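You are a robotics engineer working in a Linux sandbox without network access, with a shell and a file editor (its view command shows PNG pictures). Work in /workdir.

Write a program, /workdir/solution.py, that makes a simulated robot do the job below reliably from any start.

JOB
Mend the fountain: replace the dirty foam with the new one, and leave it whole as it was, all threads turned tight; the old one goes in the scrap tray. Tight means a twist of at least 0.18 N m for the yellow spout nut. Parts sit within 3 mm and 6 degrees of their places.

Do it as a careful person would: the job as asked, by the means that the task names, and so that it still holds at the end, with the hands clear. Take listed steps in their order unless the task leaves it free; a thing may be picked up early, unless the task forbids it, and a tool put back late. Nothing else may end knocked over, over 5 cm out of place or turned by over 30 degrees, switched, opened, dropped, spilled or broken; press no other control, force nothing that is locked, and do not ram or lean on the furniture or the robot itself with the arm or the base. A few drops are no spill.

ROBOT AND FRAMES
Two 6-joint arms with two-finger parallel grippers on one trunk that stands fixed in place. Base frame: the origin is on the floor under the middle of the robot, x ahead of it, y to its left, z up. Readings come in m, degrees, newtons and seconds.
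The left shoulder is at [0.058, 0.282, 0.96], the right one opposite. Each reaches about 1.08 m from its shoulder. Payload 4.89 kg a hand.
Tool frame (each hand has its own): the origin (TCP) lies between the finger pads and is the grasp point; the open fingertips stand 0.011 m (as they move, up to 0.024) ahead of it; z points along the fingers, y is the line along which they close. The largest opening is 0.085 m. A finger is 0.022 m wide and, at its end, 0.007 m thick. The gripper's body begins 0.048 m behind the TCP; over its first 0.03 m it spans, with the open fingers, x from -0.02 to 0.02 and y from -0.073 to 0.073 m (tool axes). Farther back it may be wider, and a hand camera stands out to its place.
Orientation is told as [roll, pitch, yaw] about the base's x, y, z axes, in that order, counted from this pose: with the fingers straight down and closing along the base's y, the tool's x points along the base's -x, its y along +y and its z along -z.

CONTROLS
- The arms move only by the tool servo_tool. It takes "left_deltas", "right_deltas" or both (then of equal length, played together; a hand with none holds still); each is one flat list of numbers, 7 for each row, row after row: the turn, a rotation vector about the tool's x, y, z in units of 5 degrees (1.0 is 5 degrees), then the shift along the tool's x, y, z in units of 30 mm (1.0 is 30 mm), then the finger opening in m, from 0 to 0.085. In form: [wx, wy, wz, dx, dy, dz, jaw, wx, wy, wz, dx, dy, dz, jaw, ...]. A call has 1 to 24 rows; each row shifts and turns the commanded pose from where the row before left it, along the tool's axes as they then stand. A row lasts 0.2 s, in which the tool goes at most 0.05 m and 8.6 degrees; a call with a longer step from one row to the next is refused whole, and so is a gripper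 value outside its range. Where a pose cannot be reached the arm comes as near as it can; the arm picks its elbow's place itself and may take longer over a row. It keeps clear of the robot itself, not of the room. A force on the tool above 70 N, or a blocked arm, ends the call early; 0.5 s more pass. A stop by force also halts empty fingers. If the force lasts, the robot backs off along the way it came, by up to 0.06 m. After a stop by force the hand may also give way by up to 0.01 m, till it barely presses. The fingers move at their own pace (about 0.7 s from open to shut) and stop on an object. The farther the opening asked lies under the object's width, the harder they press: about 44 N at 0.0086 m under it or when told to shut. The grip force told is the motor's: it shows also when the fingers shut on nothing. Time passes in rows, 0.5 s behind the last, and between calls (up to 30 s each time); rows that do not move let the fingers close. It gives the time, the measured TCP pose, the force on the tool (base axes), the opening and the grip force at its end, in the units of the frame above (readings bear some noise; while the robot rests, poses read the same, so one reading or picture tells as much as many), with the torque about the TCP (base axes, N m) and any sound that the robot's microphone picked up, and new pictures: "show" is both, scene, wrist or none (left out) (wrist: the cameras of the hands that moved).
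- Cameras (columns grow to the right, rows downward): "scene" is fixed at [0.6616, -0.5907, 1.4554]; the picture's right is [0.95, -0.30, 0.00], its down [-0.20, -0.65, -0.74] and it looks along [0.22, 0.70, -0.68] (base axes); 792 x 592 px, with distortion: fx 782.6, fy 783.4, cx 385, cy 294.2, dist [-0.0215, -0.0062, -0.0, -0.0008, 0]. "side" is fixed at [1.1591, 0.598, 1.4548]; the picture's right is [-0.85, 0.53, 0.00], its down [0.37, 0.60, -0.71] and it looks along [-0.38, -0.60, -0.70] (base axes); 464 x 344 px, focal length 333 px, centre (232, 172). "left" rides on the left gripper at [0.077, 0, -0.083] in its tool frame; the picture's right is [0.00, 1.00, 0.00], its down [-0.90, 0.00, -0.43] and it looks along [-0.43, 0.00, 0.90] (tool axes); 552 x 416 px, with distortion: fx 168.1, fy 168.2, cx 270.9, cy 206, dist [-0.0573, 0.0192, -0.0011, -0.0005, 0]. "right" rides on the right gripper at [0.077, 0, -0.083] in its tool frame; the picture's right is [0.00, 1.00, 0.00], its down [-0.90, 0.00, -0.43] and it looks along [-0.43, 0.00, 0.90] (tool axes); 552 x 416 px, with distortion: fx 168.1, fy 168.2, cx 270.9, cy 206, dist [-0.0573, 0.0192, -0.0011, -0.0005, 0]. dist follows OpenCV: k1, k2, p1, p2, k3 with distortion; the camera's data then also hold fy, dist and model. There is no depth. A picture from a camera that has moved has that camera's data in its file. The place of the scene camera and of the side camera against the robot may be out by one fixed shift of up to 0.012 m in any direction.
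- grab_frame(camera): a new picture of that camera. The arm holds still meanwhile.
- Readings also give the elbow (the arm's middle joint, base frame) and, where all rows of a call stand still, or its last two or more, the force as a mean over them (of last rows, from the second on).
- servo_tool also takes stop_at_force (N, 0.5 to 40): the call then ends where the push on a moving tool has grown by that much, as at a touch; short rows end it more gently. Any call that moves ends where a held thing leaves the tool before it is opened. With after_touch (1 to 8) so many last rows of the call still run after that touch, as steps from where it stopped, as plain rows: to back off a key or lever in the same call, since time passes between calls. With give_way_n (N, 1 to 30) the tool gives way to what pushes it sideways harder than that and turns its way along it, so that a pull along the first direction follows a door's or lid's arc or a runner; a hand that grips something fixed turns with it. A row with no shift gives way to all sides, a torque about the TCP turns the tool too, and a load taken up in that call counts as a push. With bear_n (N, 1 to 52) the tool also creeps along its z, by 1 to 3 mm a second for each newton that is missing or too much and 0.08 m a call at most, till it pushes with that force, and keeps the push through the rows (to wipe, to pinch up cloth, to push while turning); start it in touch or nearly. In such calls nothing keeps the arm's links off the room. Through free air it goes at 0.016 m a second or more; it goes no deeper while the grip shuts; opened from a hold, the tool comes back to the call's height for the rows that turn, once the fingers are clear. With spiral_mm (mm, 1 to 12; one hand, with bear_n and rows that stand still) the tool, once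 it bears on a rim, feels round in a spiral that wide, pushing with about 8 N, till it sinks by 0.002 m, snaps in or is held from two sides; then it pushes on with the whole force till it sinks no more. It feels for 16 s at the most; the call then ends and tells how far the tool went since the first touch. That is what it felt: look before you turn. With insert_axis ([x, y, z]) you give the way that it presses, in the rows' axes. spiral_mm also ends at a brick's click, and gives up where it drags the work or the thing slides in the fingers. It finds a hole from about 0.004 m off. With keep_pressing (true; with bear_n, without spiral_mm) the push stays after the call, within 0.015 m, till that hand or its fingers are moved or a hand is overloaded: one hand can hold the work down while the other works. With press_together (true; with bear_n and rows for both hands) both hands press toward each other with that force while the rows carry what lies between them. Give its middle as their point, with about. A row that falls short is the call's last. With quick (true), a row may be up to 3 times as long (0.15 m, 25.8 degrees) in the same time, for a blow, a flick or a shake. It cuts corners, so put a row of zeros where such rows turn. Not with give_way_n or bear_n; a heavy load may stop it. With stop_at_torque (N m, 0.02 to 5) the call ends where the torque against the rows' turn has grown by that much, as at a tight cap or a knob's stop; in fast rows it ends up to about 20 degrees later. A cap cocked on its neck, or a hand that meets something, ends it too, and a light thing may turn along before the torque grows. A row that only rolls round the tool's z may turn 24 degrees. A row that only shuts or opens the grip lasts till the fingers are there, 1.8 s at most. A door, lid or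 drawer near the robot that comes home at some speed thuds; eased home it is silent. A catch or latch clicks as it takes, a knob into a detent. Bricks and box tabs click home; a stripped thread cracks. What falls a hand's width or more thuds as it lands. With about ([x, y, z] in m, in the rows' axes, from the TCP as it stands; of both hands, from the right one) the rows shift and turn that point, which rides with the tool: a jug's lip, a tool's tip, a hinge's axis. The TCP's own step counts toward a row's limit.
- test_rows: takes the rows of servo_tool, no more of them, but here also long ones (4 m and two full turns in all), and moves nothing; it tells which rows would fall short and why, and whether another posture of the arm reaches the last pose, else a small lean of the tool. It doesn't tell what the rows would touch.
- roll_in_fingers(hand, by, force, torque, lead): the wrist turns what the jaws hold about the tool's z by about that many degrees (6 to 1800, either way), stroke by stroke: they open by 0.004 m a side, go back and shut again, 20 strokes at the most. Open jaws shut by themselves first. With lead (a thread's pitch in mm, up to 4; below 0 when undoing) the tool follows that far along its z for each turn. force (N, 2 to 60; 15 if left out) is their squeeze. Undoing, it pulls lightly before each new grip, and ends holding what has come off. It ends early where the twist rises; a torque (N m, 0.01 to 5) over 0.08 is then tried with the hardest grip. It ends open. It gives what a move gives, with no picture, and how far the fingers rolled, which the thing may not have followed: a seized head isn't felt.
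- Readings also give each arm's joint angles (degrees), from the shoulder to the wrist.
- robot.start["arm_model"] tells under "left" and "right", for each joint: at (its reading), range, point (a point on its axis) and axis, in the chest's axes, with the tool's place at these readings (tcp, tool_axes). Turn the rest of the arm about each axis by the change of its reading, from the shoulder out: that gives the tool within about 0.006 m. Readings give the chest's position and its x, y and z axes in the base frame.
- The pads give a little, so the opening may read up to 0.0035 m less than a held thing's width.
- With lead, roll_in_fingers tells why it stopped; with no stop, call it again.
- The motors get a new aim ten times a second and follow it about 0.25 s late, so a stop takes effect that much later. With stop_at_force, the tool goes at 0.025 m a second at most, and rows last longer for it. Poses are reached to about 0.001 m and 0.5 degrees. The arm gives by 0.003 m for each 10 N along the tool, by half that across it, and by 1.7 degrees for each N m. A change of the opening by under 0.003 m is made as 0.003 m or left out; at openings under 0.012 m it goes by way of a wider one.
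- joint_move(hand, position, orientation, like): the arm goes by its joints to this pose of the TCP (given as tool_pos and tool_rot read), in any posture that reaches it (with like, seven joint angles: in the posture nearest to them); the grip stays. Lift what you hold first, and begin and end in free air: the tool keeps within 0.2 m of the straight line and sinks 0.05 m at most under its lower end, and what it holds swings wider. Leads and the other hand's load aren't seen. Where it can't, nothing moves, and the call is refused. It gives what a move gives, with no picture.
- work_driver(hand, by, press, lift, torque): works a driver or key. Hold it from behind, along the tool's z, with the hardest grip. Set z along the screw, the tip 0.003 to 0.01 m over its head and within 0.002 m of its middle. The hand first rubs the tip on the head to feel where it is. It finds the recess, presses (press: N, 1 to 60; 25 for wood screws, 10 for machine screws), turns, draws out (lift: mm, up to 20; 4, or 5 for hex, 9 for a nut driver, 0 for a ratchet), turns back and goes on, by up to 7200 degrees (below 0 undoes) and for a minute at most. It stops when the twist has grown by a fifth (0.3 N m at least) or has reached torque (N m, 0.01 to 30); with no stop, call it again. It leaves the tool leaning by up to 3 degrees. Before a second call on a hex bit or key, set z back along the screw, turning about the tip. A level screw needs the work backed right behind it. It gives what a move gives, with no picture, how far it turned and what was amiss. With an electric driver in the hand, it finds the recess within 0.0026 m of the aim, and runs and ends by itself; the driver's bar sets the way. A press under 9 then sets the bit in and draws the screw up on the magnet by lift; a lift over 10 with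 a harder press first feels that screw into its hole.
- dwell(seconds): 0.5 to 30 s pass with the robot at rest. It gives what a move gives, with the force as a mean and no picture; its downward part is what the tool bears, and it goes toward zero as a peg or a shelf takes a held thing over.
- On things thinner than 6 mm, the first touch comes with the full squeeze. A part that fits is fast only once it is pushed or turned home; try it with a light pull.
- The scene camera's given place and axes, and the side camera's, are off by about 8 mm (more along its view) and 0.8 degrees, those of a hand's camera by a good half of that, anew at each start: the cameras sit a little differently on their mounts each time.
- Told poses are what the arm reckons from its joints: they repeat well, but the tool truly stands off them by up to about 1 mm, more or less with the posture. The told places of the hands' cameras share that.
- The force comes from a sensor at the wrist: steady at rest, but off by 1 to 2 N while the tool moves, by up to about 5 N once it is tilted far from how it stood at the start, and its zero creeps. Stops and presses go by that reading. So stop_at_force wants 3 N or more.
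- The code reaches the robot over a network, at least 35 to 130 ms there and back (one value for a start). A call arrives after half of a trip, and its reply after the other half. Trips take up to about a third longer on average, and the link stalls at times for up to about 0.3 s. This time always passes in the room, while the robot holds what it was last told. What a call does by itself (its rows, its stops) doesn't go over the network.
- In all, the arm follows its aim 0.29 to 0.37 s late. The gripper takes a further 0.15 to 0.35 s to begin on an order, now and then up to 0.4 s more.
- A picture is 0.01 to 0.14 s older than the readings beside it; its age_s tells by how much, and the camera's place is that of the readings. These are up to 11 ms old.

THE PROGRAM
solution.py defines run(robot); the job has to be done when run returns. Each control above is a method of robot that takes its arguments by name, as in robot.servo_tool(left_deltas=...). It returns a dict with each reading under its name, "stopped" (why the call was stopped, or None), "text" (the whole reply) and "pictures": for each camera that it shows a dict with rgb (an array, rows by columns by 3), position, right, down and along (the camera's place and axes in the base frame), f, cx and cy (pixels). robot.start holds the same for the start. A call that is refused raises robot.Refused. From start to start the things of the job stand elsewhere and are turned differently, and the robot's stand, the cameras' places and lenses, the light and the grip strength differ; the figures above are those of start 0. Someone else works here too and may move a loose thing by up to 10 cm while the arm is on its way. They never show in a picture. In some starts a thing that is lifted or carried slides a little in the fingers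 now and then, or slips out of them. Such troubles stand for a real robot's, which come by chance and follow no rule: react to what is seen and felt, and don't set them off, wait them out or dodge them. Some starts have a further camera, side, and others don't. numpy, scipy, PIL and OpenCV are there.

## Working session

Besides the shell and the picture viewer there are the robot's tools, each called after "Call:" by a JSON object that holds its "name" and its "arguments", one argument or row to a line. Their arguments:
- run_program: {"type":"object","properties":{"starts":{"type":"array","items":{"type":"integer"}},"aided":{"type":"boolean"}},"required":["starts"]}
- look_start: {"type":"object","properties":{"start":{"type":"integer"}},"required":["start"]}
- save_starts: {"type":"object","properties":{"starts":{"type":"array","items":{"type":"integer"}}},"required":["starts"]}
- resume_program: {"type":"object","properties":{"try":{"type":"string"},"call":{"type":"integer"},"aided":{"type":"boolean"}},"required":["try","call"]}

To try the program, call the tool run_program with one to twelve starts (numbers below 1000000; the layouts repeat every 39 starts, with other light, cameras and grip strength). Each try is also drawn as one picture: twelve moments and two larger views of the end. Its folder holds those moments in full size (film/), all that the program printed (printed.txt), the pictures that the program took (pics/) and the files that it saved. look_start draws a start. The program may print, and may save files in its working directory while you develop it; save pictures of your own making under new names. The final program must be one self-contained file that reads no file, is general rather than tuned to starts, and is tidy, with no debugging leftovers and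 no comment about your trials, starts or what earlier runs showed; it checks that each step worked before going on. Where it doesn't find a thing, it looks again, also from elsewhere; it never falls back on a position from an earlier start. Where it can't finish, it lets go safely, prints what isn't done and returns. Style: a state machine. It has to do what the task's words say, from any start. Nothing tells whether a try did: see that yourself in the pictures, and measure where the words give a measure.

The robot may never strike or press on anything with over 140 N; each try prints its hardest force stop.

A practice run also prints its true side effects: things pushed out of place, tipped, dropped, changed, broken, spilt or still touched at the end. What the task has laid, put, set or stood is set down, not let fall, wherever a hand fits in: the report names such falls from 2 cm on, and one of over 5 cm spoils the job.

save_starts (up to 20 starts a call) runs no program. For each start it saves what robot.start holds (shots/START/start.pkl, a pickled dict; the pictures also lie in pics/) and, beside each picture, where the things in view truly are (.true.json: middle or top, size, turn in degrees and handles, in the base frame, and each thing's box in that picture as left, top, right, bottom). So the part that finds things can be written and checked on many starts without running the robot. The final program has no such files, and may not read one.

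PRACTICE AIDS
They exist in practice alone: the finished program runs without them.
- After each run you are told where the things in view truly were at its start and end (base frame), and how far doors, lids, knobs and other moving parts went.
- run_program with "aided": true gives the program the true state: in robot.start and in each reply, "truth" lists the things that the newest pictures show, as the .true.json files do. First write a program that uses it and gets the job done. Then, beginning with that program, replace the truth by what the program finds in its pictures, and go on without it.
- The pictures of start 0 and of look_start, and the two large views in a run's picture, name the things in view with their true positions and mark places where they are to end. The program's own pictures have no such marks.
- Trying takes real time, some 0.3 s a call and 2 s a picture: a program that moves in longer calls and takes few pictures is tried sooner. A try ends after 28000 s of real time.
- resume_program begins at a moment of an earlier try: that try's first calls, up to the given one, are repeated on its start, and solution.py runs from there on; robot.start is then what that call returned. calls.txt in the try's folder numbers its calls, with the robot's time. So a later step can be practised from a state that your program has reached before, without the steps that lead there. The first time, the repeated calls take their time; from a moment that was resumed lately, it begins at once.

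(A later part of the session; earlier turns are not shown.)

```bash
cd /workdir; cmp solution.py runs/041_start9045/solution.py && echo "delivered file = file of run 041"; cp solution.py dev/solution_041.py; awk 'length>100' solution.py; grep -nE "open\(|pickle|DEBUG|truth|imwrite|np\.load|import os|import sys" solution.py; grep -nE "^(import|from) " solution.py; grep -niE "#.*(trial|start [0-9]|run [0-9]|earlier run|practice)" solution.py
python - <<'EOF'
import cv2,glob,numpy as np
o=[]
for r in sorted(glob.glob('runs/041_start*')):
    im=cv2.resize(cv2.imread(sorted(glob.glob(r+'/film/11_*.png'))[0]),(420,314),interpolation=cv2.INTER_AREA)
    cv2.putText(im,r.split('start')[1],(6,22),0,0.7,(0,0,255),2); o.append(im)
cv2.imwrite('tmp/ends041.png',np.vstack([np.hstack(o[i:i+4]) for i in range(0,12,4)]))
EOF
```

```text
delivered file = file of run 041
9:import copy
10:import itertools
11:import math
12:from collections import Counter
13:from dataclasses import dataclass
15:import cv2
16:import numpy as np
17:from scipy import ndimage, optimize
18:from scipy.spatial.transform import Rotation
```

View /workdir/tmp/ends041.png

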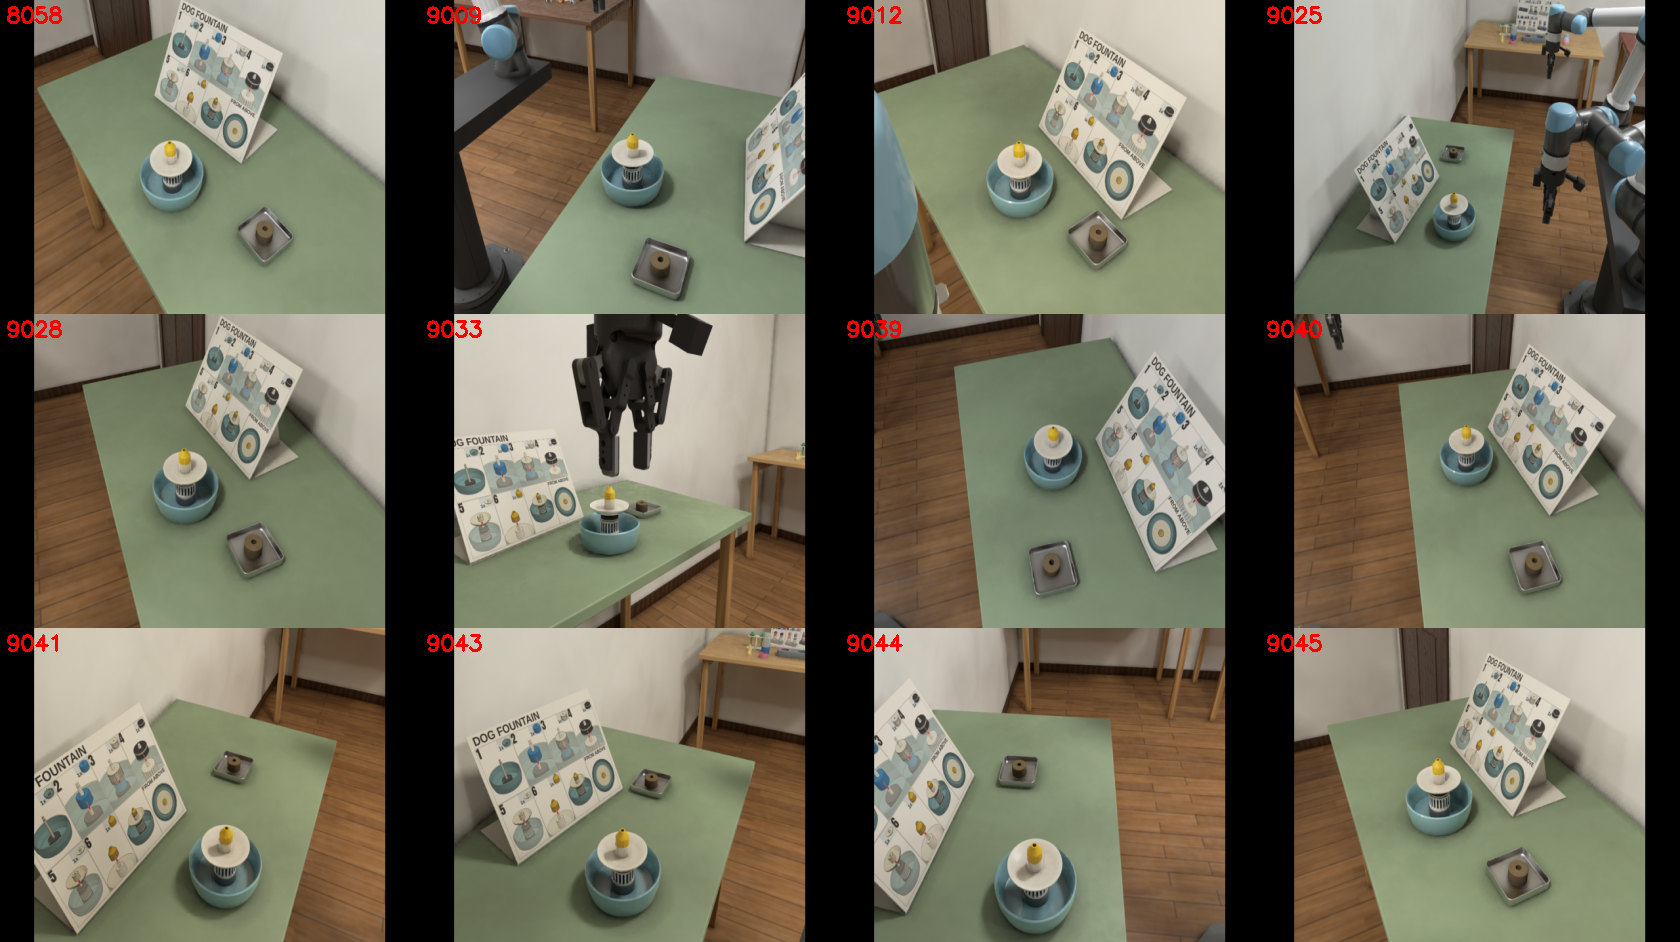

